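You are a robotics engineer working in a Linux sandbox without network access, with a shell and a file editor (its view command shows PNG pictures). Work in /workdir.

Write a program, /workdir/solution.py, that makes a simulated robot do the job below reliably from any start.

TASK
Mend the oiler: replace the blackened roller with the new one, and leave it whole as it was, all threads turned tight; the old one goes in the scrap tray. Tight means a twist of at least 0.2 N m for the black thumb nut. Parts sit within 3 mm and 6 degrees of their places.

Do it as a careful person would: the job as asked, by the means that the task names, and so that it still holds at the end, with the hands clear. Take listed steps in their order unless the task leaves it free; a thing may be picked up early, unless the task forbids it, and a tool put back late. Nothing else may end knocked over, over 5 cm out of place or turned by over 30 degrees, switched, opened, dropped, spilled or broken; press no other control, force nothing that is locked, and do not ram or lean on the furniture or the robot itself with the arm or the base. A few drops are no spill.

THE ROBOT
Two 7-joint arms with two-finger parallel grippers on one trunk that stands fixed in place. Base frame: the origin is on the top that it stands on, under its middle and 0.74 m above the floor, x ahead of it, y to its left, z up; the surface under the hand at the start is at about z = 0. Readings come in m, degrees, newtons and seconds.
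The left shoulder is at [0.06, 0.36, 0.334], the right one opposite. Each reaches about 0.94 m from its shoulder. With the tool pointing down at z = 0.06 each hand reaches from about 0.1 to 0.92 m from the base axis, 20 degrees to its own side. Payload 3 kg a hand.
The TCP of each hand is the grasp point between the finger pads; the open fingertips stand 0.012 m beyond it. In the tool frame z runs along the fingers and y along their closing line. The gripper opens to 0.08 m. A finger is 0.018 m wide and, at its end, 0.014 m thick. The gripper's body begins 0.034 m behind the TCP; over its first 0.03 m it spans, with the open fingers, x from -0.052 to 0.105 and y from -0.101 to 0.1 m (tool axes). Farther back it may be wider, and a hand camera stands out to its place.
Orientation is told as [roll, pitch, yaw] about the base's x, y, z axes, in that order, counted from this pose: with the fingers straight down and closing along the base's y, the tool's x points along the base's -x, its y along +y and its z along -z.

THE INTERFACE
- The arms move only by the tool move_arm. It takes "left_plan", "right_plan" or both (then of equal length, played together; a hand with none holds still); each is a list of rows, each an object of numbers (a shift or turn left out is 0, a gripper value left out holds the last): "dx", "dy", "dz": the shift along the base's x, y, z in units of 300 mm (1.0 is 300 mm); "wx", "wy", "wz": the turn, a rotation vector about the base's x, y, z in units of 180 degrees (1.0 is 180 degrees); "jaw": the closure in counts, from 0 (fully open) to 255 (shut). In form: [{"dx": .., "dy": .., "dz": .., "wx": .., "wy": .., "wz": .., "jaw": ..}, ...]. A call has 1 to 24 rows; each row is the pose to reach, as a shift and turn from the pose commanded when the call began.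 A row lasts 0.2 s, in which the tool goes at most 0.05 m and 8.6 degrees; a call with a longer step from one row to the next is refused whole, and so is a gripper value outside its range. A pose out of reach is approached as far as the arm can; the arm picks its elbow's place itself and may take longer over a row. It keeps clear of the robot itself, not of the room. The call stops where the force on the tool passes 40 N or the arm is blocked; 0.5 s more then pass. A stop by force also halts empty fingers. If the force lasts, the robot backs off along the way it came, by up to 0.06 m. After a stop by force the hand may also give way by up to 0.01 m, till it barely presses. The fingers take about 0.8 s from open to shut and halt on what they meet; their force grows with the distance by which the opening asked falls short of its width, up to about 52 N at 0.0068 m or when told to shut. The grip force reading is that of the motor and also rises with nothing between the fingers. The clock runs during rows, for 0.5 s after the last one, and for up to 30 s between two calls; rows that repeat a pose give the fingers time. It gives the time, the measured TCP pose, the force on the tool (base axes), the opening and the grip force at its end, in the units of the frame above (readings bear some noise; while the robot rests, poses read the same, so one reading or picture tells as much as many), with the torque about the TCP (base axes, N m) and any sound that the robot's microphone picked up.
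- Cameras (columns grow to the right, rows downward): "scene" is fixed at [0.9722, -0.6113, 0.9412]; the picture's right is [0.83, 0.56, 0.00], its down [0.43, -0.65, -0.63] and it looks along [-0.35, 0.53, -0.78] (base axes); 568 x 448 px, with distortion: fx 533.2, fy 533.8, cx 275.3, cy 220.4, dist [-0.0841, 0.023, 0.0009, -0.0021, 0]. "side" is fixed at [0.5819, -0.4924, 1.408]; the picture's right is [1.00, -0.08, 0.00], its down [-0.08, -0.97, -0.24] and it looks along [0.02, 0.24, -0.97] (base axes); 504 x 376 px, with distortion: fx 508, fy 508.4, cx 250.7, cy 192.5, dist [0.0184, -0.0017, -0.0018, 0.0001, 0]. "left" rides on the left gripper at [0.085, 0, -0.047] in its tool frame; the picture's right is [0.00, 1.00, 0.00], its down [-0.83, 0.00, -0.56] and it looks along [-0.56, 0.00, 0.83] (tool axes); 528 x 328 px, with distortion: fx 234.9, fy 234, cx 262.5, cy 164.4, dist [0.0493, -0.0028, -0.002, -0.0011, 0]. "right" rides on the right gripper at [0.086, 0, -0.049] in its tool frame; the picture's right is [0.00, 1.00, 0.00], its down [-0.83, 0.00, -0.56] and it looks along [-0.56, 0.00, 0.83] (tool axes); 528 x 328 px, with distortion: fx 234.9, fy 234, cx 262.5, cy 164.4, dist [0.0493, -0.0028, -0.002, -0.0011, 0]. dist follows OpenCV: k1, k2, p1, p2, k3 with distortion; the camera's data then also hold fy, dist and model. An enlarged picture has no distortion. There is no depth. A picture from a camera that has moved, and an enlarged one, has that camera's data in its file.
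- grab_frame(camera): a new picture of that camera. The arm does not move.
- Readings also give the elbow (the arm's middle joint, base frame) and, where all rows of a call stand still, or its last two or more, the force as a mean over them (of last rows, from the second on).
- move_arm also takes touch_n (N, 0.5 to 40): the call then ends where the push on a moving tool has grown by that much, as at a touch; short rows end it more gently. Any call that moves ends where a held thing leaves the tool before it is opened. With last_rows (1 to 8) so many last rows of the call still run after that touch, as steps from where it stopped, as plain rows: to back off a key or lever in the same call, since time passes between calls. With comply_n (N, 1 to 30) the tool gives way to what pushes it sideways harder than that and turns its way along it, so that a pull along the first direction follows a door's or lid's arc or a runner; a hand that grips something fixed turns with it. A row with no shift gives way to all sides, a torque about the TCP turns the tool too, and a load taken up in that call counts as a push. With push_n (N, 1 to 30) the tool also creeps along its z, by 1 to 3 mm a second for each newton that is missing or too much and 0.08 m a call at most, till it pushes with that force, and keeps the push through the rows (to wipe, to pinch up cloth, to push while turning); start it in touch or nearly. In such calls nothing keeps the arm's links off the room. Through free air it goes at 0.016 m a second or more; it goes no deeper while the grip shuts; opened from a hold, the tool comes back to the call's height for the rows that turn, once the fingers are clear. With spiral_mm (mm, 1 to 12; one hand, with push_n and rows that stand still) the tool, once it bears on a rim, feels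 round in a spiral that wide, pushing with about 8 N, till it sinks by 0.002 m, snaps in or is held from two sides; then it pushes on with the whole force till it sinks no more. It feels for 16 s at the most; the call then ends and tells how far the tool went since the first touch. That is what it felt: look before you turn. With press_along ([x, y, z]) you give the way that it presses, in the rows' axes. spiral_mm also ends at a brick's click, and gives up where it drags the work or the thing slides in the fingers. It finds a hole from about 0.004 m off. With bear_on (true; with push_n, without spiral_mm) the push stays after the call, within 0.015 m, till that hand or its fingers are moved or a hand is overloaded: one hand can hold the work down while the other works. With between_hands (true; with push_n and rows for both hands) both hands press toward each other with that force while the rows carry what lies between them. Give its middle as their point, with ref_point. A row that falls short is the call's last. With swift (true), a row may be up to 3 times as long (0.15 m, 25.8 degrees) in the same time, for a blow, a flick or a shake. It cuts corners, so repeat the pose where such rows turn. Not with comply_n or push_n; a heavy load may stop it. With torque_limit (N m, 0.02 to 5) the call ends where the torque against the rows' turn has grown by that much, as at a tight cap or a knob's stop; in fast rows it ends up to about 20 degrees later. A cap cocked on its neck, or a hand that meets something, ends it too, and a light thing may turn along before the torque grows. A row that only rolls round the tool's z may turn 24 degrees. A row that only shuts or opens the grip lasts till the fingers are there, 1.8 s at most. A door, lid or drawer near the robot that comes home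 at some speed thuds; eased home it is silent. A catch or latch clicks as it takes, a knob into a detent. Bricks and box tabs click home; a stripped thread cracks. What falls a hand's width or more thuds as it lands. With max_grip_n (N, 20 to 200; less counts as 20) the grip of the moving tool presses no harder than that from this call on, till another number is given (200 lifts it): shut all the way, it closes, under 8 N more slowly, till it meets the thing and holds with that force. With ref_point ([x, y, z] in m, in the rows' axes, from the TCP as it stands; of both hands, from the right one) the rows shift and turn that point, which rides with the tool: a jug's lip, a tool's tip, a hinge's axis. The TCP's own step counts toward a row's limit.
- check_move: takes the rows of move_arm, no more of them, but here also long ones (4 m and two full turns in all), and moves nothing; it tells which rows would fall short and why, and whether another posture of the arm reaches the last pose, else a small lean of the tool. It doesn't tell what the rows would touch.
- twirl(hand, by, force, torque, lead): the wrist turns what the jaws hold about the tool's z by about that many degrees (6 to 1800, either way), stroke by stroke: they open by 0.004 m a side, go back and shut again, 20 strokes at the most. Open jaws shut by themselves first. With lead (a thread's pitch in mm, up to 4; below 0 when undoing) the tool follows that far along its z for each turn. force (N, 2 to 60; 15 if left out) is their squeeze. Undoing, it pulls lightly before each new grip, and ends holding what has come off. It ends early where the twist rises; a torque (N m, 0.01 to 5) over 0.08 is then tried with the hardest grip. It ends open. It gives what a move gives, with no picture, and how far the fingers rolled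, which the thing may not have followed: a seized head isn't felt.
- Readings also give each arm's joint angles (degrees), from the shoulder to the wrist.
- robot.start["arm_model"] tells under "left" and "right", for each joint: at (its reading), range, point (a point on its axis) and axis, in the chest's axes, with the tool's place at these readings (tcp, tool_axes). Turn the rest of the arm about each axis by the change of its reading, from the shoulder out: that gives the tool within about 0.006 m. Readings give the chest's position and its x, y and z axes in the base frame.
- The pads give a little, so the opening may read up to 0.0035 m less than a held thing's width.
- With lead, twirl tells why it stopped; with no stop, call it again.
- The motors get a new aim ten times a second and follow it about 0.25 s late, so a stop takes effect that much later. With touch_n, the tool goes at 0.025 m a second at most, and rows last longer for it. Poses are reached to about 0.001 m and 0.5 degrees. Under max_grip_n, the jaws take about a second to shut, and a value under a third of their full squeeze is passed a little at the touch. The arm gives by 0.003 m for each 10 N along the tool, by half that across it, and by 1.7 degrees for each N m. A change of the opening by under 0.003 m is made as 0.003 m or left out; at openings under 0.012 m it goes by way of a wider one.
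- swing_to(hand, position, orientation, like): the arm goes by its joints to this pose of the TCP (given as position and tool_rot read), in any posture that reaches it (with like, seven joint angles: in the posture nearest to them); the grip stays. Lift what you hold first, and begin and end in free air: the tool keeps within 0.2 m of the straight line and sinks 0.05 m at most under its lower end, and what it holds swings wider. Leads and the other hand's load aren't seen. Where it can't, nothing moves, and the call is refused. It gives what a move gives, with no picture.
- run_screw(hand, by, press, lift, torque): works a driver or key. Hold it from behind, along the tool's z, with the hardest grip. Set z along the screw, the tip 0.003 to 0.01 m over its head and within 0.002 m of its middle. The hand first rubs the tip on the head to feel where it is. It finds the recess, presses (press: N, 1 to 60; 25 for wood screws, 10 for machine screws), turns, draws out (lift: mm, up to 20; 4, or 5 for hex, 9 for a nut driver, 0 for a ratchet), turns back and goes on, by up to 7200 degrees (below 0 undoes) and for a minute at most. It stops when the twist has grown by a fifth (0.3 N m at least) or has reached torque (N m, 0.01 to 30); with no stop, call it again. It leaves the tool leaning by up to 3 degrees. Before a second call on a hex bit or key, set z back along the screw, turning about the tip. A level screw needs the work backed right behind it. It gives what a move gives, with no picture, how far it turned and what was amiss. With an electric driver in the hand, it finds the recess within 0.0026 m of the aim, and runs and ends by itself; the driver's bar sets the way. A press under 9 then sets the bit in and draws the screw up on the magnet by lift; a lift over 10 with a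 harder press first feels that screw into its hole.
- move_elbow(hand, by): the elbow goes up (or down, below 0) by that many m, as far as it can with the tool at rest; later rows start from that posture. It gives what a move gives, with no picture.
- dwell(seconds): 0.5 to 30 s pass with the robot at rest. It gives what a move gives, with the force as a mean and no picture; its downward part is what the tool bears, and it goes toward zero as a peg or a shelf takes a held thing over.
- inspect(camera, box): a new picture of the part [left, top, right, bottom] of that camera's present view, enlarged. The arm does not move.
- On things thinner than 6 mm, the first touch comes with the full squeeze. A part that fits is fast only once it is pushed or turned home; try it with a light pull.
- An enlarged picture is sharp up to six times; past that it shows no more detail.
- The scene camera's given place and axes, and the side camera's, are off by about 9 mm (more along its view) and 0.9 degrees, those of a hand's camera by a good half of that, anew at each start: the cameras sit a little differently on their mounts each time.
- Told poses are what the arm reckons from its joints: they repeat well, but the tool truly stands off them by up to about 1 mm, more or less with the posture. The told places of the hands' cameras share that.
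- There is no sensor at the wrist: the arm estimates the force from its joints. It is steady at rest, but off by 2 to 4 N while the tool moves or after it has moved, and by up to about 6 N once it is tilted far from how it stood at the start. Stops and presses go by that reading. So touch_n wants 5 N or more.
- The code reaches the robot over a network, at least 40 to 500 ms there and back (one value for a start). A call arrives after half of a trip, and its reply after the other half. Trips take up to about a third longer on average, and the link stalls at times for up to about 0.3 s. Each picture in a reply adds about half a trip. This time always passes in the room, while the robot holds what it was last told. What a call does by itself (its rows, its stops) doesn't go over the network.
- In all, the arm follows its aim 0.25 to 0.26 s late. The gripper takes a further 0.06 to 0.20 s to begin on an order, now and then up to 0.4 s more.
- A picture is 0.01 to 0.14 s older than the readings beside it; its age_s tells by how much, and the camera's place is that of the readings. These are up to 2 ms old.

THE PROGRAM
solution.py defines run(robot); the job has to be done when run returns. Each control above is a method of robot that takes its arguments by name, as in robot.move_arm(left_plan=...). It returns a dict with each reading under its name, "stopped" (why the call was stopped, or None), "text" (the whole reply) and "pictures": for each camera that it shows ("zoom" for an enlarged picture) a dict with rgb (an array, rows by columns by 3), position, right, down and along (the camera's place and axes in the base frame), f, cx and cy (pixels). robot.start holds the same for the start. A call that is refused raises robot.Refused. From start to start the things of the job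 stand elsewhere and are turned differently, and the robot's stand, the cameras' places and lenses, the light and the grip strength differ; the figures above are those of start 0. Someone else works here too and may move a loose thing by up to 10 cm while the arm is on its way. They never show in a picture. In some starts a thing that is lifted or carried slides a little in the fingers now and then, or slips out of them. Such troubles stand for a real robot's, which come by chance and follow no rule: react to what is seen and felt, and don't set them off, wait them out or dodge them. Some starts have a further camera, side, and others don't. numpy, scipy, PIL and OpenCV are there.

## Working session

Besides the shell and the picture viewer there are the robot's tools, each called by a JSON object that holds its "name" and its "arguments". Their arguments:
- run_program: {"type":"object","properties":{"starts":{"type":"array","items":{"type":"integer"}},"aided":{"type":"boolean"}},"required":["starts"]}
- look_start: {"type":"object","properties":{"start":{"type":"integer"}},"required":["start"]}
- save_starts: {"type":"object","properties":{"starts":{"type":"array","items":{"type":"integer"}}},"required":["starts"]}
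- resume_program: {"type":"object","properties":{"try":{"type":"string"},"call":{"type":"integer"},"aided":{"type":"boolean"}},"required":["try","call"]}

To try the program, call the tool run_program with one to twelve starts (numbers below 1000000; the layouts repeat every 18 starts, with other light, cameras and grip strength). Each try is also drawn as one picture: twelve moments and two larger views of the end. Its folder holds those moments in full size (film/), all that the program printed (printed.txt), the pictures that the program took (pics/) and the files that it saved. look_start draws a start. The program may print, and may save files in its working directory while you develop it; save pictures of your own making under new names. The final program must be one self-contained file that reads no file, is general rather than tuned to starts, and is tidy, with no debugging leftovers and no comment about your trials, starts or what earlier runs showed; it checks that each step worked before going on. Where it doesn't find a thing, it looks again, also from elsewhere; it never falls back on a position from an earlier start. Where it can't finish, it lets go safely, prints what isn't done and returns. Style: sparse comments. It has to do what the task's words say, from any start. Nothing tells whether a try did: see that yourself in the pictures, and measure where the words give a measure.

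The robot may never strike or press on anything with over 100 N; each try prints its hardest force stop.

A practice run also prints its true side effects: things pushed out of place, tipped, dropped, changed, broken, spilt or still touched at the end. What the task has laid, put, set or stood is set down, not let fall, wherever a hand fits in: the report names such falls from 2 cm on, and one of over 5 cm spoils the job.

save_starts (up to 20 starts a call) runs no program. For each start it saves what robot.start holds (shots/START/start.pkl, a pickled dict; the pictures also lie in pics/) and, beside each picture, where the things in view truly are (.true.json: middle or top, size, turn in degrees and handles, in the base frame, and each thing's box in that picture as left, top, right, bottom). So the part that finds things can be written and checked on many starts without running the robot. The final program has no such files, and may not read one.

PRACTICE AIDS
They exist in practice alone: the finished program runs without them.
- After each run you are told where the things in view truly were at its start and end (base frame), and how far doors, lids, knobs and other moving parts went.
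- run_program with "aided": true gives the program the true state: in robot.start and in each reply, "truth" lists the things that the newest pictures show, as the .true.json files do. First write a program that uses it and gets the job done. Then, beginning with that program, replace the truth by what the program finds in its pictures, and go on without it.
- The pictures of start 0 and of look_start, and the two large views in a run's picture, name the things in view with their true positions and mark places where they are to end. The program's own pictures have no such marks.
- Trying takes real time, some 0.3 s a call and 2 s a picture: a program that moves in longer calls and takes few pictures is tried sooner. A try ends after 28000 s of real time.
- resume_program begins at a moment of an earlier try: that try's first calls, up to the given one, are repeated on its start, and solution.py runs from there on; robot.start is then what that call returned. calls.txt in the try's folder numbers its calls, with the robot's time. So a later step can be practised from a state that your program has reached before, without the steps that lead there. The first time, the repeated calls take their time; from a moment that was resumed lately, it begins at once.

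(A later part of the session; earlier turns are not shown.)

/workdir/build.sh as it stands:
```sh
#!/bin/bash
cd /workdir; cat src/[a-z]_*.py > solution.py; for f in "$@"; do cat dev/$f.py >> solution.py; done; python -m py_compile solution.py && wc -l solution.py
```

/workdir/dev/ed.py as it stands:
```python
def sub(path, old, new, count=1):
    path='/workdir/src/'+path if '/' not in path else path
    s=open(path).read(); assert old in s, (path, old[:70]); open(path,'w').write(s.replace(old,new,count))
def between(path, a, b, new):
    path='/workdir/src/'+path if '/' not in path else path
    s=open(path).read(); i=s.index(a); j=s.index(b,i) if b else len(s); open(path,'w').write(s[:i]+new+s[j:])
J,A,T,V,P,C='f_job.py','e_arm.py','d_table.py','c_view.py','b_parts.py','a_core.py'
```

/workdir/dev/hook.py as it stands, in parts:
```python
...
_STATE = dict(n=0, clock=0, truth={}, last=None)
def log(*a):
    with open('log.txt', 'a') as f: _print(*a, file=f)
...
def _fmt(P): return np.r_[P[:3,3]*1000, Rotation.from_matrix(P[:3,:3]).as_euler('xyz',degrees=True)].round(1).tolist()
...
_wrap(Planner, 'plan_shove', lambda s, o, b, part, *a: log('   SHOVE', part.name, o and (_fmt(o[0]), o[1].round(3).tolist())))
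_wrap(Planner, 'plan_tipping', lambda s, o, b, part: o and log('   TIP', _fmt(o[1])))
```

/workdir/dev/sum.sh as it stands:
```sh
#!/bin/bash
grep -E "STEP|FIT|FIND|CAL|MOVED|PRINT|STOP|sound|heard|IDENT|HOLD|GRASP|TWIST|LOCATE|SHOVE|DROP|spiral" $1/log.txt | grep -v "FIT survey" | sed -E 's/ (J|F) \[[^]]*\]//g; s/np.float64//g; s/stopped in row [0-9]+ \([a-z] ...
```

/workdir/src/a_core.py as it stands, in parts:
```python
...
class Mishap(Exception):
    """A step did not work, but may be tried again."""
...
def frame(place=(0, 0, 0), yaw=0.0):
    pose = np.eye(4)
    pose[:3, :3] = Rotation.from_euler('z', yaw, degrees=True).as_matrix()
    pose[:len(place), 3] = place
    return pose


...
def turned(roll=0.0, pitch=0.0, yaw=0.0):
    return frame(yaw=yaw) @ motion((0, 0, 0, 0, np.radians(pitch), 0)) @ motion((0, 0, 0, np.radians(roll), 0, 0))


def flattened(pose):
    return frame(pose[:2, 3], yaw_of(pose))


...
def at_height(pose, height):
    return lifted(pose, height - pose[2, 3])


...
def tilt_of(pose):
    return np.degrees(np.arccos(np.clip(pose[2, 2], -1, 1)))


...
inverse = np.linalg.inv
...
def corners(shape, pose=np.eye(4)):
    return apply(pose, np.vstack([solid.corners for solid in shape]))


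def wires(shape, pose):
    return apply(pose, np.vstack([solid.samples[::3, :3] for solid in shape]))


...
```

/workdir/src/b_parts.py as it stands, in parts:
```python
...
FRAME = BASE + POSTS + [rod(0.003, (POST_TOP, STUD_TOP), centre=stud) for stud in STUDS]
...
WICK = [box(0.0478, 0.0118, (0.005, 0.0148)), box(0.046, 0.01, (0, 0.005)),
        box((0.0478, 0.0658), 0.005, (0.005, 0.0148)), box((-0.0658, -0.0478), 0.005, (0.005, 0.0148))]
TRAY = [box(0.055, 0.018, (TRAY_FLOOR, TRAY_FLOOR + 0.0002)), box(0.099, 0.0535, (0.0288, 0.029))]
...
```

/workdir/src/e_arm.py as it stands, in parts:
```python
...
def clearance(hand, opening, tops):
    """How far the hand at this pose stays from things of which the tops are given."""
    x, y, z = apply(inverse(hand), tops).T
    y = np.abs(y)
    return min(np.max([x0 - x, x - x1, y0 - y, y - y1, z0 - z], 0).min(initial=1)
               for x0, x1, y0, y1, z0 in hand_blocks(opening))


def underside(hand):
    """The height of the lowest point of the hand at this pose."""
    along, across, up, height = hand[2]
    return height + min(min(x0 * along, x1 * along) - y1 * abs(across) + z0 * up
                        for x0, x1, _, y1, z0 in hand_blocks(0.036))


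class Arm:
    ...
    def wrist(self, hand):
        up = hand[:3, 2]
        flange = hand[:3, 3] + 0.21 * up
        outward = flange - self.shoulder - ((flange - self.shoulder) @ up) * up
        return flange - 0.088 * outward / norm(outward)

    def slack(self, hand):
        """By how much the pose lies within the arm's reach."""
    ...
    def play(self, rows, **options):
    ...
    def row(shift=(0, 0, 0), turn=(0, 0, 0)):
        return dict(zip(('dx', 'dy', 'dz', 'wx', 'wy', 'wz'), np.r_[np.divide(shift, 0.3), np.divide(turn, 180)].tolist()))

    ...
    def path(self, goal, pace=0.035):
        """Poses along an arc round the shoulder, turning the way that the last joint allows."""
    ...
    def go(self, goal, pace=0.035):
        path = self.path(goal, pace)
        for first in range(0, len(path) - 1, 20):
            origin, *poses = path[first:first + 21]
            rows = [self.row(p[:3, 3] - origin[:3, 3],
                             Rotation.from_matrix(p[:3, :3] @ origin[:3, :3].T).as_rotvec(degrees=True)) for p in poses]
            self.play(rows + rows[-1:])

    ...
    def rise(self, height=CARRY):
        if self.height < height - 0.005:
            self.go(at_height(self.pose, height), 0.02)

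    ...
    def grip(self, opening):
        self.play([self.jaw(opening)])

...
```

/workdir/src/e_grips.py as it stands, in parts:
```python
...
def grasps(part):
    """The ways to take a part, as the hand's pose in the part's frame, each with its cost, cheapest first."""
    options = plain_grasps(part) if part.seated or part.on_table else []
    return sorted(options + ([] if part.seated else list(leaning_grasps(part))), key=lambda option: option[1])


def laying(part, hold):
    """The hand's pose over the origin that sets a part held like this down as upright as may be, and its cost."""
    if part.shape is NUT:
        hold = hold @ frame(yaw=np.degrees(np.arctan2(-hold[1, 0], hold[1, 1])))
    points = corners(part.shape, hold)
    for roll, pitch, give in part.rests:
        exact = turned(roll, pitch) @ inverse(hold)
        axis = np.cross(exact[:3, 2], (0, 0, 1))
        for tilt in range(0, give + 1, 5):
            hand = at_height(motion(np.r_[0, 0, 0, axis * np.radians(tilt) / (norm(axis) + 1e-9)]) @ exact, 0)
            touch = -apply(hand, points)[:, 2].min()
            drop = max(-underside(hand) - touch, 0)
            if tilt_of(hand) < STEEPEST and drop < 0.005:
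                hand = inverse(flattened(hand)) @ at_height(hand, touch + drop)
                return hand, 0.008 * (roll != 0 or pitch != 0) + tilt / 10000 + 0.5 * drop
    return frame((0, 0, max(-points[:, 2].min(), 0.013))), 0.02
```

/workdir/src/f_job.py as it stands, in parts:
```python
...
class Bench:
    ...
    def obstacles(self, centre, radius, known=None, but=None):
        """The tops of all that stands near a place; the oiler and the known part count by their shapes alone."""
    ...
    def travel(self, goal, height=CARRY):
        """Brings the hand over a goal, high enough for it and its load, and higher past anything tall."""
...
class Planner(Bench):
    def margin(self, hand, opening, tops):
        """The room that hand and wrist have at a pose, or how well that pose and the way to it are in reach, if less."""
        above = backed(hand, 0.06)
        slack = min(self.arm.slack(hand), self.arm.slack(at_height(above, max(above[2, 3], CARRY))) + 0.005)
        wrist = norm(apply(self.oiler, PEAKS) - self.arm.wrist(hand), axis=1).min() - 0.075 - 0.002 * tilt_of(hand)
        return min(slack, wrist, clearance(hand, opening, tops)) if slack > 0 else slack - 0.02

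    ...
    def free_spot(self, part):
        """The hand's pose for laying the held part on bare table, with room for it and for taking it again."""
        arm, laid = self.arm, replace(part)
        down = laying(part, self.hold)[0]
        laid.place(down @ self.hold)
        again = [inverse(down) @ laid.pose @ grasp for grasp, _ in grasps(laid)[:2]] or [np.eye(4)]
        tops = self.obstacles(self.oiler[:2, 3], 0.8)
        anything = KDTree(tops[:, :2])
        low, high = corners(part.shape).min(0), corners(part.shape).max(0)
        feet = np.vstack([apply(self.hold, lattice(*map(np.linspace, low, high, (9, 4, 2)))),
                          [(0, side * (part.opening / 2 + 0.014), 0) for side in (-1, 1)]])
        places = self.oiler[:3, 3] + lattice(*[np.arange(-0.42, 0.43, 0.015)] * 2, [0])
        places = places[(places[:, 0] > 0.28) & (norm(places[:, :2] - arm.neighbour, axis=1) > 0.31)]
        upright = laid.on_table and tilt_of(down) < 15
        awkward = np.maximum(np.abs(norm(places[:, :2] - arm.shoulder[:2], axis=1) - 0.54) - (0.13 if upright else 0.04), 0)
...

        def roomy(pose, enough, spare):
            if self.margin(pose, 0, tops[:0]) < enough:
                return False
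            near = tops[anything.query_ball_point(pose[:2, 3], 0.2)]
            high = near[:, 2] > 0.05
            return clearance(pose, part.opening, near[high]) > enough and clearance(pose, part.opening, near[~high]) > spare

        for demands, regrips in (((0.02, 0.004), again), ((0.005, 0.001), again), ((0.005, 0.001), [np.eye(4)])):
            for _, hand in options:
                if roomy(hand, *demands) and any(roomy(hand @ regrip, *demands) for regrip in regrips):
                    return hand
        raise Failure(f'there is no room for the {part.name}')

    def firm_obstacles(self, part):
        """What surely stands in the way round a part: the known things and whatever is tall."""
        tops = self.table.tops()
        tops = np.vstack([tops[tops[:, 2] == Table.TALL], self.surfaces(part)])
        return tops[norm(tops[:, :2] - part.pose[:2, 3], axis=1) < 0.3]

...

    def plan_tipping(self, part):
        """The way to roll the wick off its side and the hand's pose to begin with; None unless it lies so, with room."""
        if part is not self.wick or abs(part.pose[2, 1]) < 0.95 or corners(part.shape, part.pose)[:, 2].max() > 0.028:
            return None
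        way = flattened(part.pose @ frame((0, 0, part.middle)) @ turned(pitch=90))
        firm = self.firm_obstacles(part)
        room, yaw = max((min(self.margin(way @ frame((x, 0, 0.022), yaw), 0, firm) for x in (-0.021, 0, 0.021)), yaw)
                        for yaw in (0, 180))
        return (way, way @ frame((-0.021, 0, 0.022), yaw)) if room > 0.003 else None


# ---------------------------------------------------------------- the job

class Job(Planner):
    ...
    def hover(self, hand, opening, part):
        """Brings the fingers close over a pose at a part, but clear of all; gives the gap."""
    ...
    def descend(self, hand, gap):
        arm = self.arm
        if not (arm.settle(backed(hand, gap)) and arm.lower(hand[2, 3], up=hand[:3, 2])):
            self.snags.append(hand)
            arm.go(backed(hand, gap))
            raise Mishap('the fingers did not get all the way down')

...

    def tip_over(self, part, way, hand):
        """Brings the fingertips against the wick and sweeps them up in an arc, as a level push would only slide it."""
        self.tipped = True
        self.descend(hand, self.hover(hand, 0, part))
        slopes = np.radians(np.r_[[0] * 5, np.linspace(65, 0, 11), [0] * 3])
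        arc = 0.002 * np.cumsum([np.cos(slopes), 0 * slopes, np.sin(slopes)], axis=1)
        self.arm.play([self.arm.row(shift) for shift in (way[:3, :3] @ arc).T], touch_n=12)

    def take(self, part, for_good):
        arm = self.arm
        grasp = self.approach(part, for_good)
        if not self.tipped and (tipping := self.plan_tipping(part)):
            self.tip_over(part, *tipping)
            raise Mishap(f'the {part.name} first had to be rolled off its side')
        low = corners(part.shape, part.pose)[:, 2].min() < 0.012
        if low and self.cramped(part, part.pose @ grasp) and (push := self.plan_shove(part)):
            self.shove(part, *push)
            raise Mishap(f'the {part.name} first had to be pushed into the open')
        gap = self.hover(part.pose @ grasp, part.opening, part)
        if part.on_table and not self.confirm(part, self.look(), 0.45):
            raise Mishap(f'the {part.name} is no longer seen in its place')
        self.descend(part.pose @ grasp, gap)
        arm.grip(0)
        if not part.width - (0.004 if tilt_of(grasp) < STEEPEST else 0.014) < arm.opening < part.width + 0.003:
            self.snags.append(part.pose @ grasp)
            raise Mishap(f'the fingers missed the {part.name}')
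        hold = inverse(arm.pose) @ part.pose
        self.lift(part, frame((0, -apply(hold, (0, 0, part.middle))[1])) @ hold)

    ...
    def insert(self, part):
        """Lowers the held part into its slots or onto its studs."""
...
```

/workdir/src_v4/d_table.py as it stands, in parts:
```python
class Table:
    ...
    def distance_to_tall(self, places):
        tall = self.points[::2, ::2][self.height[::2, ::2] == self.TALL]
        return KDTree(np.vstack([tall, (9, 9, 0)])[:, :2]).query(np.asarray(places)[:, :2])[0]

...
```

```bash
cd /workdir; sed -i 's/|SHOVE|/|SHOVE|TIP|/' dev/sum.sh; dev/sum.sh runs/033_start120 | cut -c1-200 | head -30; cat dev/inject.py dev/inject2.py
```

```text
STEP 8 wick bar put_in call 0
LOCATE wick bar call 0
   IDENT wick bar 0.54 [566.3, -2.7, 39.9, 138.8, 0.2, 20.4] tilt 139 err [-2.8, 22.6, -5.8] -4.6 true [0.566, 0.006, 0.015] 90
   IDENT wick bar 0.73 [569.9, -0.8, 15.0, -90.8, 4.0, 24.5] tilt 91 err [0.8, 0.0, -0.3] -0.5 true [0.566, 0.006, 0.015] 90
   GRASP wick bar [-40.0, -0.0, 9.0, -90.0, 0.0, 140.0] hand [529.9, -9.2, 17.8, 1.0, 36.0, -154.8]
   HOLD wick bar [6.2, -1.6, 5.8, 0.0, -2.4, 0.5] err [-9.0, 1.8, -0.1] 0.6 true [0.293, -0.312, 0.165] 90
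LOCATE wick bar call 30
   IDENT wick bar 0.76 [295.6, -304.0, 11.5, -90.8, -0.5, 160.3] tilt 91 err [-1.0, 0.6, -0.3] 0.3 true [0.292, -0.311, 0.012] 90
   GRASP wick bar [-40.0, -4.1, 8.9, 90.0, 0.0, -10.0] hand [330.2, -325.9, 15.2, -0.8, -10.5, 160.4]
   HOLD wick bar [4.1, 0.7, -0.5, 0.0, -0.5, -0.6] err [3.2, -0.3, -1.6] -1.1 true [0.327, 0.147, 0.161] 90
LOCATE wick bar call 53
   IDENT wick bar 0.68 [336.9, 150.7, 12.7, -95.5, 0.6, 115.7] tilt 96 err [-0.1, 0.1, -1.3] 0.7 true [0.329, 0.147, 0.012] 90
   GRASP wick bar [-0.0, -4.4, 8.6, 90.0, 0.0, 0.0] hand [328.9, 146.9, 16.2, -5.5, 0.6, 115.7]
   TIP [309.9, 137.8, 22.0, 0.0, 0.0, 25.7]
PRINT Trying again: the wick bar first had to be rolled off its side
LOCATE wick bar call 69
   IDENT wick bar 0.81 [354.7, 159.6, -0.7, 1.5, -0.4, 115.7] tilt 2 err [0.2, -1.2, -1.1] -0.3 true [0.354, 0.159, 0.008] 0
   GRASP wick bar [-32.0, 0.0, 14.0, 0.0, 0.0, 0.0] hand [368.6, 130.8, 14.0, 0.0, 0.0, 115.7]
   FIT confirm wick bar 0.88 delta [-0.6, -0.6, 0.0, 0.0, 0.0, -0.1] err [-0.4, -1.5, -0.5] -0.3 true [0.354, 0.159, 0.008] 0
   GRASP wick bar [-32.0, 0.0, 14.0, 0.0, 0.0, 0.0] hand [369.4, 130.4, 14.0, 0.0, 0.0, 115.7]
   FIT confirm wick bar 0.88 delta [-0.2, 0.2, 0.0, 0.0, 0.0, 0.1] err [-0.6, -1.3, -0.5] -0.2 true [0.354, 0.159, 0.008] 0
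   HOLD wick bar [1.3, 0.2, -0.6, 0.0, 2.4, -0.0] err [0.8, 0.3, -0.6] 0.2 true [0.601, -0.145, 0.106] 2
   FIT seat_offset wick bar 0.87 delta [-2.1, 0.1, 1.2, 0.0, 0.9, -0.2] err [-1.1, 0.2, 1.7] -0.2 true [0.6, -0.145, 0.082] 0
STEP 9 bridge put_in call 98
   GRASP bridge [0.0, 0.0, 32.0, 0.0, 0.0, 90.0] hand [481.3, -310.2, 32.0, 0.0, 0.0, 44.7]
   FIT confirm bridge 0.84 delta [0.1, -0.0, 0.0, 0.0, 0.0, 0.2] err [0.5, 0.1, 0.0] -0.2 true [0.481, -0.31, 0.023] 0
   GRASP bridge [0.0, 0.0, 32.0, 0.0, 0.0, 90.0] hand [481.4, -310.3, 32.0, 0.0, 0.0, 44.8]
   FIT confirm bridge 0.77 delta [-0.3, -0.1, 0.0, 0.0, 0.0, -0.0] err [0.2, -0.0, 0.0] -0.2 true [0.481, -0.31, 0.023] 0
   HOLD bridge [-0.1, -1.2, 0.1, 0.5, 0.1, 0.4] err [1.5, -0.3, 0.4] 0.3 true [0.601, -0.145, 0.149] 0
   FIT seat_offset bridge 0.69 delta [-0.8, 0.4, 0.0, -0.0, -0.1, -0.4] err [1.0, 0.5, 0.0] -0.4 true [0.599, -0.145, 0.115] 0
# ======== drop injection
_play = Arm.play
_DROP = dict(left=None, rng=None)
def _play2(s, rows, **o):
    J = _STATE['job']
    if _DROP['left'] is not None and J.held is not None and 'dx' in rows[0] and not o:
        pts = np.array([[0, 0, 0]] + [[r.get(k, 0) * 0.3 for k in ('dx', 'dy', 'dz')] for r in rows])
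        L = np.cumsum(norm(np.diff(pts, axis=0), axis=1))
        if L[-1] > _DROP['left']:
            k = int(np.argmax(L > _DROP['left'])); _DROP['left'] = None
            rows = [dict(r, **(s.jaw(J.held.width + 0.008) if i >= k else {})) for i, r in enumerate(rows[:k + 4])]
            log('DROPPED', J.held.name, 'row', k)
            _play(s, rows, **o); _play(s, [s.row()] * 3); s.grip(0)
            raise Mishap('injected')
        _DROP['left'] -= L[-1]
    return _play(s, rows, **o)
Arm.play = _play2
_lift = Job.lift
def _lift2(s, part, hold):
    rng = _DROP['rng'] = _DROP['rng'] or np.random.default_rng(int(abs(s.mount[0, 3]) * 1e7))
    p = _CHANCE['nut' if part in s.nuts else 'roller' if part.shape is ROLLER else part.name.split()[0]]
    p /= 1 + 2 * _DROP.get(_STATE.get('step'), 0)
    _DROP['left'] = rng.uniform(0.02, 0.16) if rng.random() < p else None
    if _DROP['left']: _DROP[_STATE.get('step')] = _DROP.get(_STATE.get('step'), 0) + 1
    return _lift(s, part, hold)
Job.lift = _lift2
_CHANCE = dict(nut=0.4, roller=0.3, wick=0.7, bridge=0.7)
Job.tighten = lambda s, nut: True
# ======== tight-place injection
_DROP = dict(rng=None)
_lift = Job.lift
def _lift2(s, part, hold):
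    rng = _DROP['rng'] = _DROP['rng'] or np.random.default_rng(int(abs(s.mount[0, 3]) * 1e7))
    _lift(s, part, hold)
    step = _STATE.get('step')
    if step in _DROP or rng.random() > _CHANCE.get(step, 0) or tilt_of(hold) > 5: return
    _DROP[step] = 1
    arm = s.arm
    others = s.obstacles(s.oiler[:2, 3], 0.4)
    near = KDTree(np.vstack([s.table.tops()[:0], *[wires(*t) for t in s.things()]])[:, :2])
    for _ in range(300):
        y = rng.choice([-1, 1]) * rng.uniform(0.052, 0.075 if part in s.nuts else 0.09)
        pose = s.oiler @ frame((rng.uniform(-0.025, 0.025), y), rng.uniform(-12, 12) + rng.choice([0, 180]))
        roll = rng.choice([0, 0, 40, -40]) if part is s.wick else 0
        hand = pose @ turned(roll=roll) @ inverse(s.hold)
        if near.query(wires(part.shape, pose)[:, :2])[0].min() > 0.003 and arm.slack(at_height(hand, 0.1)) > 0.005: break
    z = next(z for z in np.arange(0.02, 0.3, 0.005) if clearance(at_height(hand, z), part.opening, others) > 0.006 and underside(at_height(hand, z)) > 0.004)
    s.travel(hand); arm.go(at_height(hand, z))
    log('DROPPED', part.name, _fmt(inverse(s.oiler) @ arm.pose @ s.hold))
    load, arm.load = arm.load, None
    arm.grip(part.opening); arm.play([arm.row()] * 3); arm.rise(); arm.grip(0); arm.load = load
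    raise Mishap('injected')
Job.lift = _lift2
_CHANCE = {0: 0.3, 1: 0.3, 2: 0.3, 3: 0.3, 4: 0.2, 5: 0.4, 6: 0.2, 7: 0.7, 8: 0.8, 9: 0.4, 10: 0.4, 11: 0.3}
Job.tighten = lambda s, nut: True
```

```bash
cd /workdir; python3 - <<'E'
import sys; sys.path.insert(0,'dev')
from ed import *
G='e_grips.py'
sub(G,"def laying(part, hold):",'''def tipping(part):
    """For a wick that lies on its side, the poses from which the shut fingers can roll it upright."""
    if part.shape is not WICK or abs(part.pose[2, 1]) < 0.95 or corners(part.shape, part.pose)[:, 2].max() > 0.028:
        return []
    way = flattened(part.pose @ frame((0, 0, part.middle)) @ turned(pitch=90))
    return [way @ frame((-0.021, 0, 0.022), yaw) for yaw in (0, 180)]


def laying(part, hold):''')
between(J,"    def plan_tipping(self, part):","# ---------------------------------------------------------------- the job",'''    def plan_tipping(self, part):
        """The pose from which to roll a part off its side; None unless it lies so, untried and with room."""
        for hand in [] if self.tipped else tipping(part):
            stroke = [frame(-length * part.pose[:2, 2]) @ hand for length in (0, 0.021, 0.042)]
            if min(self.margin(pose, 0, self.firm_obstacles(part)) for pose in stroke) > 0.003:
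                return hand
        return None


''')
between(J,"    def tip_over(self, part, way, hand):","    def take(",'''    def tip_over(self, part, hand):
        """Brings the fingertips against the wick and sweeps them up in an arc, as a level push would only slide it."""
        self.tipped = True
        self.descend(hand, self.hover(hand, 0, part))
        slopes = np.radians(np.r_[[0] * 5, np.linspace(65, 0, 11), [0] * 3])
        steps = 0.002 * np.c_[np.outer(np.cos(slopes), -part.pose[:2, 2]), np.sin(slopes)]
        self.arm.play([self.arm.row(shift) for shift in steps.cumsum(0)], touch_n=12)

''')
sub(J,'''        if not self.tipped and (tipping := self.plan_tipping(part)):
            self.tip_over(part, *tipping)''','''        if (hand := self.plan_tipping(part)) is not None:
            self.tip_over(part, hand)''')
sub(J,'''        again = [inverse(down) @ laid.pose @ grasp for grasp, _ in grasps(laid)[:2]] or [np.eye(4)]
''','''        again = tipping(laid) or [laid.pose @ grasp for grasp, _ in grasps(laid)[:2]] or [down]
''')
sub(J,"((0.005, 0.001), [np.eye(4)])):","((0.005, 0.001), [down])):")
sub(J,"any(roomy(hand @ regrip, *demands) for regrip in regrips)","any(roomy(hand @ inverse(down) @ pose, *demands) for pose in regrips)")
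sub('/workdir/dev/hook.py',"o and log('   TIP', _fmt(o[1])))","o is None or log('   TIP', _fmt(o)))")
E
cat > dev/inject3.py <<'E'
# ======== wick dropped rolled over, anywhere near
_DROP = dict(rng=None)
_lift = Job.lift
def _lift2(s, part, hold):
    rng = _DROP['rng'] = _DROP['rng'] or np.random.default_rng(int(abs(s.mount[0, 3]) * 1e7))
    _lift(s, part, hold)
    step = _STATE.get('step')
    if step in _DROP or step not in (3, 8) or tilt_of(hold) > 5: return
    _DROP[step] = 1
    arm = s.arm
    others = s.obstacles(s.oiler[:2, 3], 0.5)
    near = KDTree(wires(FRAME, s.oiler)[:, :2]); tray = KDTree(wires(TRAY, s.tray.pose)[:, :2])
    for _ in range(300):
        pose = s.oiler @ frame((rng.uniform(-0.2, 0.2), rng.uniform(-0.2, 0.2)), rng.uniform(0, 360))
        hand = pose @ turned(roll=rng.choice([-1, 1]) * rng.uniform(55, 75)) @ inverse(s.hold)
        w = wires(part.shape, pose)[:, :2]
        if near.query(w)[0].min() > 0.02 and tray.query(w)[0].min() > 0.03 and arm.slack(at_height(hand, 0.12)) > 0.02 and clearance(at_height(hand, 0.14), 0.04, others) > 0.01 and s.margin(at_height(hand, 0.14), 0.04, others[:0]) > 0.01 and s.table.distance_to_tall([hand[:3, 3], arm.wrist(hand)]).min() > 0.13: break
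    z = next(z for z in np.arange(0.02, 0.3, 0.005) if clearance(at_height(hand, z), part.opening, others) > 0.006 and underside(at_height(hand, z)) > 0.01)
    s.travel(hand); arm.go(at_height(hand, z))
    log('DROPPED', part.name, _fmt(inverse(s.oiler) @ arm.pose @ s.hold))
    load, arm.load = arm.load, None
    arm.grip(0.06); arm.play([arm.row()] * 3); arm.rise(0.25); arm.go(at_height(flattened(arm.pose), 0.25)); arm.grip(0); arm.load = load
    raise Mishap('injected')
Job.lift = _lift2
_steps = Job.steps; Job.steps = lambda s: _steps(s)[:9]
E
./build.sh hook inject3; cp -r src src_v5
```

```text
1590 solution.py
```

{"name": "run_program", "arguments": {"starts": [126,127,128,129,130,131,137,138], "aided": true}}

```text
start 126: the program ran to its end; ended at 1205 s after 561 calls; force stops 0; side effects: none; picture: runs/034_start126/film.png
truly, at the start (base frame, m): new roller middle [0.684, -0.265, 0.015], turned -55.0 degrees; yellow upper roller middle [0.6, -0.145, 0.06], turned 0.0 degrees; red wick bar middle [0.6, -0.145, 0.082], turned 0.0 degrees; oiler bridge middle [0.6, -0.145, 0.115], turned 0.0 degrees; black thumb nut middle [0.543, -0.163, 0.107], turned 0.0 degrees; black thumb nut middle [0.657, -0.127, 0.107], turned 0.0 degrees; blackened roller middle [0.6, -0.145, 0.03], turned 0.0 degrees; scrap tray top [0.865, -0.03, 0.004], turned 0.0 degrees; oiler leaflet middle [0.597, 0.222, 0.133], turned -11.0 degrees; grey parts tray middle [0.335, -0.075, 0.008], turned 0.0 degrees
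truly, at the end (base frame, m): new roller middle [0.602, -0.145, 0.03], turned -180.0 degrees; yellow upper roller middle [0.599, -0.145, 0.06], turned 0.0 degrees; red wick bar middle [0.601, -0.145, 0.082], turned 0.0 degrees; oiler bridge middle [0.451, -0.28, 0.023], turned 45.0 degrees; black thumb nut middle [0.6, -0.309, 0.007], turned -131.0 degrees; black thumb nut middle [0.526, -0.31, 0.007], turned -39.0 degrees; blackened roller middle [0.865, -0.029, 0.019], turned 0.0 degrees; scrap tray top [0.865, -0.03, 0.004], turned 0.0 degrees; wooden roller rest middle [0.782, -0.231, 0.016], turned -16.0 degrees; grey parts tray middle [0.335, -0.075, 0.008], turned 0.0 degrees; oiler leaflet middle [0.597, 0.222, 0.133], turned -11.0 degrees; scrap tray middle [0.865, -0.03, 0.015], turned 0.0 degrees
[109 264.7] injected
[127 323.1] the part slipped out of the fingers
[344 715.0] the part slipped out of the fingers
[413 854.9] the part slipped out of the fingers
[465 949.1] injected
[485 1001.5] the fingers did not get all the way down
[507 1058.6] the fingers did not get all the way down
[528 1133.4] the wick bar first had to be pushed into the open
end 561 1204.8

start 127: the program ran to its end; ended at 1098 s after 444 calls; force stops 0; side effects: wj oiler wick on the floor; picture: runs/034_start127/film.png
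truly, at the start (base frame, m): new roller middle [0.371, 0.229, 0.015], turned -165.0 degrees; yellow upper roller middle [0.6, 0.145, 0.06], turned 180.0 degrees; oiler bridge middle [0.6, 0.145, 0.115], turned 180.0 degrees; black thumb nut middle [0.657, 0.163, 0.107], turned 180.0 degrees; black thumb nut middle [0.543, 0.127, 0.107], turned 180.0 degrees; blackened roller middle [0.6, 0.145, 0.03], turned 180.0 degrees; scrap tray top [0.335, 0.03, 0.004], turned 180.0 degrees; oiler leaflet middle [0.517, -0.231, 0.133], turned 174.0 degrees; scrap tray middle [0.335, 0.03, 0.015], turned 180.0 degrees; wooden roller rest middle [0.36, 0.16, 0.016], turned 180.0 degrees
truly, at the end (base frame, m): new roller middle [0.601, 0.145, 0.03], turned 180.0 degrees; yellow upper roller middle [0.6, 0.145, 0.06], turned 180.0 degrees; red wick bar middle [0.37, 0.503, -0.732], turned 1.0 degrees; oiler bridge middle [0.496, 0.296, 0.023], turned 135.0 degrees; black thumb nut middle [0.676, 0.296, 0.007], turned 44.0 degrees; black thumb nut middle [0.6, 0.31, 0.007], turned 89.0 degrees; blackened roller middle [0.324, 0.028, 0.019], turned 180.0 degrees; scrap tray top [0.335, 0.03, 0.004], turned 180.0 degrees; oiler leaflet middle [0.517, -0.231, 0.133], turned 174.0 degrees; scrap tray middle [0.335, 0.03, 0.015], turned 180.0 degrees
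[118 290.0] injected
[237 633.7] the wick bar first had to be rolled off its side
[340 834.5] injected
[443 1095.0] Stopped, as the wick bar was not found. Not done: put in the wick bar
end 444 1097.9

start 128: the program ran to its end; ended at 566 s after 253 calls; force stops 0; side effects: none; picture: runs/034_start128/film.png
truly, at the start (base frame, m): new roller middle [0.607, -0.323, 0.015], turned 15.0 degrees; yellow upper roller middle [0.5, -0.145, 0.06], turned 0.0 degrees; red wick bar middle [0.5, -0.145, 0.082], turned 0.0 degrees; oiler bridge middle [0.5, -0.145, 0.115], turned 0.0 degrees; black thumb nut middle [0.443, -0.163, 0.107], turned 0.0 degrees; black thumb nut middle [0.557, -0.127, 0.107], turned 0.0 degrees; blackened roller middle [0.5, -0.145, 0.03], turned 0.0 degrees; scrap tray top [0.765, -0.03, 0.004], turned 0.0 degrees; oiler leaflet middle [0.595, 0.244, 0.133], turned 13.0 degrees; wooden roller rest middle [0.696, -0.276, 0.016], turned -4.0 degrees; scrap tray middle [0.765, -0.03, 0.015], turned 0.0 degrees
truly, at the end (base frame, m): new roller middle [0.501, -0.145, 0.03], turned 0.0 degrees; yellow upper roller middle [0.5, -0.145, 0.06], turned 0.0 degrees; red wick bar middle [0.499, -0.145, 0.082], turned 0.0 degrees; oiler bridge middle [0.425, -0.325, 0.023], turned -45.0 degrees; black thumb nut middle [0.5, -0.279, 0.007], turned -179.0 degrees; black thumb nut middle [0.665, -0.16, 0.007], turned -39.0 degrees; blackened roller middle [0.765, -0.029, 0.019], turned 0.0 degrees; scrap tray top [0.765, -0.03, 0.004], turned 0.0 degrees; wooden roller rest middle [0.696, -0.276, 0.016], turned -4.0 degrees; grey parts tray middle [0.235, -0.075, 0.008], turned 0.0 degrees; scrap tray middle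 [0.765, -0.03, 0.015], turned 0.0 degrees
[113 267.9] injected
[225 498.8] injected
end 253 566.0

start 129: the program ran to its end; ended at 1285 s after 486 calls; force stops 0; side effects: none; picture: runs/034_start129/film.png
truly, at the start (base frame, m): new roller middle [0.351, 0.293, 0.015], turned 75.0 degrees; yellow upper roller middle [0.6, 0.145, 0.06], turned -180.0 degrees; oiler bridge middle [0.6, 0.145, 0.115], turned 180.0 degrees; black thumb nut middle [0.657, 0.163, 0.107], turned -180.0 degrees; black thumb nut middle [0.543, 0.127, 0.107], turned -180.0 degrees; blackened roller middle [0.6, 0.145, 0.03], turned -180.0 degrees; scrap tray top [0.419, 0.05, 0.004], turned -178.0 degrees; oiler leaflet middle [0.608, -0.196, 0.133], turned 170.0 degrees; scrap tray middle [0.419, 0.05, 0.015], turned -178.0 degrees; wooden roller rest middle [0.447, 0.318, 0.016], turned -150.0 degrees
truly, at the end (base frame, m): new roller middle [0.599, 0.145, 0.03], turned -180.0 degrees; yellow upper roller middle [0.6, 0.145, 0.06], turned 180.0 degrees; red wick bar middle [0.6, 0.145, 0.082], turned 180.0 degrees; oiler bridge middle [0.763, 0.309, 0.023], turned -90.0 degrees; black thumb nut middle [0.584, 0.266, 0.007], turned -47.0 degrees; black thumb nut middle [0.688, 0.31, 0.007], turned 92.0 degrees; blackened roller middle [0.408, 0.048, 0.019], turned 1.0 degrees; scrap tray top [0.419, 0.05, 0.004], turned -178.0 degrees; scrap tray middle [0.419, 0.05, 0.015], turned -178.0 degrees; wooden roller rest middle [0.438, 0.33, 0.016], turned -142.0 degrees; oiler leaflet middle [0.608, -0.196, 0.133], turned 170.0 degrees; grey parts tray middle [0.865, 0.075, 0.008], turned -180.0 degrees
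[114 304.0] injected
[131 359.7] the wick bar first had to be rolled off its side
[150 423.1] the fingers did not get all the way down
[190 551.2] the wick bar first had to be rolled off its side
[254 710.3] the new roller is no longer seen in its place
[357 925.1] injected
end 486 1284.8

start 130: the program ran to its end; ended at 1076 s after 441 calls; force stops 0; side effects: none; picture: runs/034_start130/film.png
truly, at the start (base frame, m): new roller middle [0.56, -0.07, 0.015], turned -165.0 degrees; yellow upper roller middle [0.6, -0.145, 0.06], turned 0.0 degrees; oiler bridge middle [0.6, -0.145, 0.115], turned 0.0 degrees; black thumb nut middle [0.543, -0.163, 0.107], turned 0.0 degrees; black thumb nut middle [0.657, -0.127, 0.107], turned 0.0 degrees; blackened roller middle [0.6, -0.145, 0.03], turned 0.0 degrees; scrap tray top [0.865, -0.03, 0.004], turned 0.0 degrees; oiler leaflet middle [0.475, 0.226, 0.133], turned -10.0 degrees; grey parts tray middle [0.335, -0.075, 0.008], turned 0.0 degrees
truly, at the end (base frame, m): new roller middle [0.6, -0.145, 0.03], turned 180.0 degrees; yellow upper roller middle [0.6, -0.145, 0.06], turned 0.0 degrees; red wick bar middle [0.6, -0.145, 0.082], turned 0.0 degrees; oiler bridge middle [0.479, -0.28, 0.023], turned 0.0 degrees; black thumb nut middle [0.614, -0.265, 0.007], turned -87.0 degrees; black thumb nut middle [0.69, -0.265, 0.007], turned -40.0 degrees; blackened roller middle [0.855, -0.028, 0.019], turned -180.0 degrees; scrap tray top [0.865, -0.03, 0.004], turned 0.0 degrees; grey parts tray middle [0.385, -0.046, 0.008], turned 2.0 degrees; wooden roller rest middle [0.84, -0.16, 0.016], turned 0.0 degrees; scrap tray middle [0.865, -0.03, 0.015], turned 0.0 degrees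; oiler leaflet middle [0.475, 0.226, 0.133], turned -10.0 degrees
[105 246.1] the part slipped out of the fingers
[300 689.3] the wick bar is no longer seen in its place
[355 819.0] injected
[375 883.0] the fingers did not get all the way down
[394 946.9] the wick bar first had to be pushed into the open
[413 1008.0] the wick bar first had to be pushed into the open
end 441 1075.5

start 131: the program ran to its end; ended at 792 s after 314 calls; force stops 0; side effects: none; picture: runs/034_start131/film.png
truly, at the start (base frame, m): new roller middle [0.641, -0.248, 0.015], turned 148.0 degrees; yellow upper roller middle [0.5, -0.145, 0.06], turned 0.0 degrees; oiler bridge middle [0.5, -0.145, 0.115], turned 0.0 degrees; black thumb nut middle [0.443, -0.163, 0.107], turned 0.0 degrees; black thumb nut middle [0.557, -0.127, 0.107], turned 0.0 degrees; blackened roller middle [0.5, -0.145, 0.03], turned 0.0 degrees; scrap tray top [0.765, -0.03, 0.004], turned 0.0 degrees; oiler leaflet middle [0.395, 0.24, 0.133], turned 9.0 degrees
truly, at the end (base frame, m): new roller middle [0.5, -0.145, 0.03], turned 0.0 degrees; yellow upper roller middle [0.5, -0.145, 0.06], turned 0.0 degrees; red wick bar middle [0.499, -0.145, 0.082], turned 0.0 degrees; oiler bridge middle [0.515, 0.005, 0.023], turned 0.0 degrees; black thumb nut middle [0.5, -0.279, 0.007], turned -178.0 degrees; black thumb nut middle [0.56, -0.309, 0.007], turned -133.0 degrees; blackened roller middle [0.765, -0.029, 0.019], turned 180.0 degrees; scrap tray top [0.765, -0.03, 0.004], turned 0.0 degrees; wooden roller rest middle [0.74, -0.16, 0.016], turned 0.0 degrees; grey parts tray middle [0.235, -0.075, 0.008], turned 0.0 degrees; scrap tray middle [0.765, -0.03, 0.015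], turned 0.0 degrees; oiler leaflet middle [0.395, 0.24, 0.133], turned 9.0 degrees
[114 282.4] injected
[253 617.8] injected
[282 715.6] the wick bar first had to be pushed into the open
end 314 791.8

start 137: the program ran to its end; ended at 540 s after 261 calls; force stops 0; side effects: none; picture: runs/034_start137/film.png
truly, at the start (base frame, m): new roller middle [0.727, -0.219, 0.015], turned 24.0 degrees; yellow upper roller middle [0.45, -0.145, 0.06], turned 0.0 degrees; red wick bar middle [0.45, -0.145, 0.082], turned 0.0 degrees; oiler bridge middle [0.45, -0.145, 0.115], turned 0.0 degrees; black thumb nut middle [0.393, -0.163, 0.107], turned 0.0 degrees; black thumb nut middle [0.507, -0.127, 0.107], turned 0.0 degrees; blackened roller middle [0.45, -0.145, 0.03], turned 0.0 degrees; scrap tray top [0.715, -0.03, 0.004], turned 0.0 degrees; scrap tray middle [0.715, -0.03, 0.015], turned 0.0 degrees; oiler leaflet middle [0.333, 0.175, 0.133], turned 2.0 degrees; wooden roller rest middle [0.722, -0.153, 0.016], turned -3.0 degrees
truly, at the end (base frame, m): new roller middle [0.45, -0.145, 0.03], turned 0.0 degrees; yellow upper roller middle [0.45, -0.145, 0.06], turned 0.0 degrees; red wick bar middle [0.449, -0.145, 0.082], turned 0.0 degrees; oiler bridge middle [0.602, -0.339, 0.023], turned 1.0 degrees; black thumb nut middle [0.494, -0.265, 0.007], turned 180.0 degrees; black thumb nut middle [0.588, -0.235, 0.007], turned -132.0 degrees; blackened roller middle [0.705, -0.028, 0.019], turned 0.0 degrees; scrap tray top [0.715, -0.03, 0.004], turned 0.0 degrees; oiler leaflet middle [0.333, 0.175, 0.133], turned 2.0 degrees; grey parts tray middle [0.185, -0.075, 0.008], turned 0.0 degrees; wooden roller rest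 middle [0.722, -0.153, 0.016], turned -3.0 degrees; scrap tray middle [0.715, -0.03, 0.015], turned 0.0 degrees
[114 262.8] injected
[230 474.7] injected
end 261 540.4

start 138: the program ran to its end; ended at 839 s after 372 calls; force stops 0; side effects: none; picture: runs/034_start138/film.png
truly, at the start (base frame, m): new roller middle [0.818, -0.334, 0.015], turned -119.0 degrees; yellow upper roller middle [0.6, -0.145, 0.06], turned 0.0 degrees; red wick bar middle [0.6, -0.145, 0.082], turned 0.0 degrees; oiler bridge middle [0.6, -0.145, 0.115], turned 0.0 degrees; black thumb nut middle [0.543, -0.163, 0.107], turned 0.0 degrees; black thumb nut middle [0.657, -0.127, 0.107], turned 0.0 degrees; blackened roller middle [0.6, -0.145, 0.03], turned 0.0 degrees; scrap tray top [0.865, -0.03, 0.004], turned 0.0 degrees; oiler leaflet middle [0.672, 0.222, 0.133], turned -20.0 degrees; wooden roller rest middle [0.741, -0.294, 0.016], turned 14.0 degrees; scrap tray middle [0.865, -0.03, 0.015], turned 0.0 degrees
truly, at the end (base frame, m): new roller middle [0.6, -0.145, 0.03], turned 180.0 degrees; yellow upper roller middle [0.6, -0.145, 0.06], turned 0.0 degrees; red wick bar middle [0.6, -0.145, 0.082], turned 0.0 degrees; oiler bridge middle [0.555, 0.005, 0.023], turned -46.0 degrees; black thumb nut middle [0.586, -0.281, 0.007], turned -175.0 degrees; black thumb nut middle [0.496, -0.295, 0.007], turned -45.0 degrees; blackened roller middle [0.857, -0.028, 0.019], turned 0.0 degrees; scrap tray top [0.865, -0.03, 0.004], turned 0.0 degrees; wooden roller rest middle [0.741, -0.294, 0.016], turned 14.0 degrees; grey parts tray middle [0.335, -0.075, 0.008], turned 0.0 degrees; scrap tray middle [0.865, -0.03, 0.015], turned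 0.0 degrees; oiler leaflet middle [0.691, 0.245, 0.133], turned -25.0 degrees
[77 201.1] the part slipped out of the fingers
[132 307.4] injected
[259 569.9] injected
[292 662.4] the fingers did not get all the way down
[335 759.4] the part slipped out of the fingers
[360 823.5] the wick bar did not go in
end 372 838.7
```

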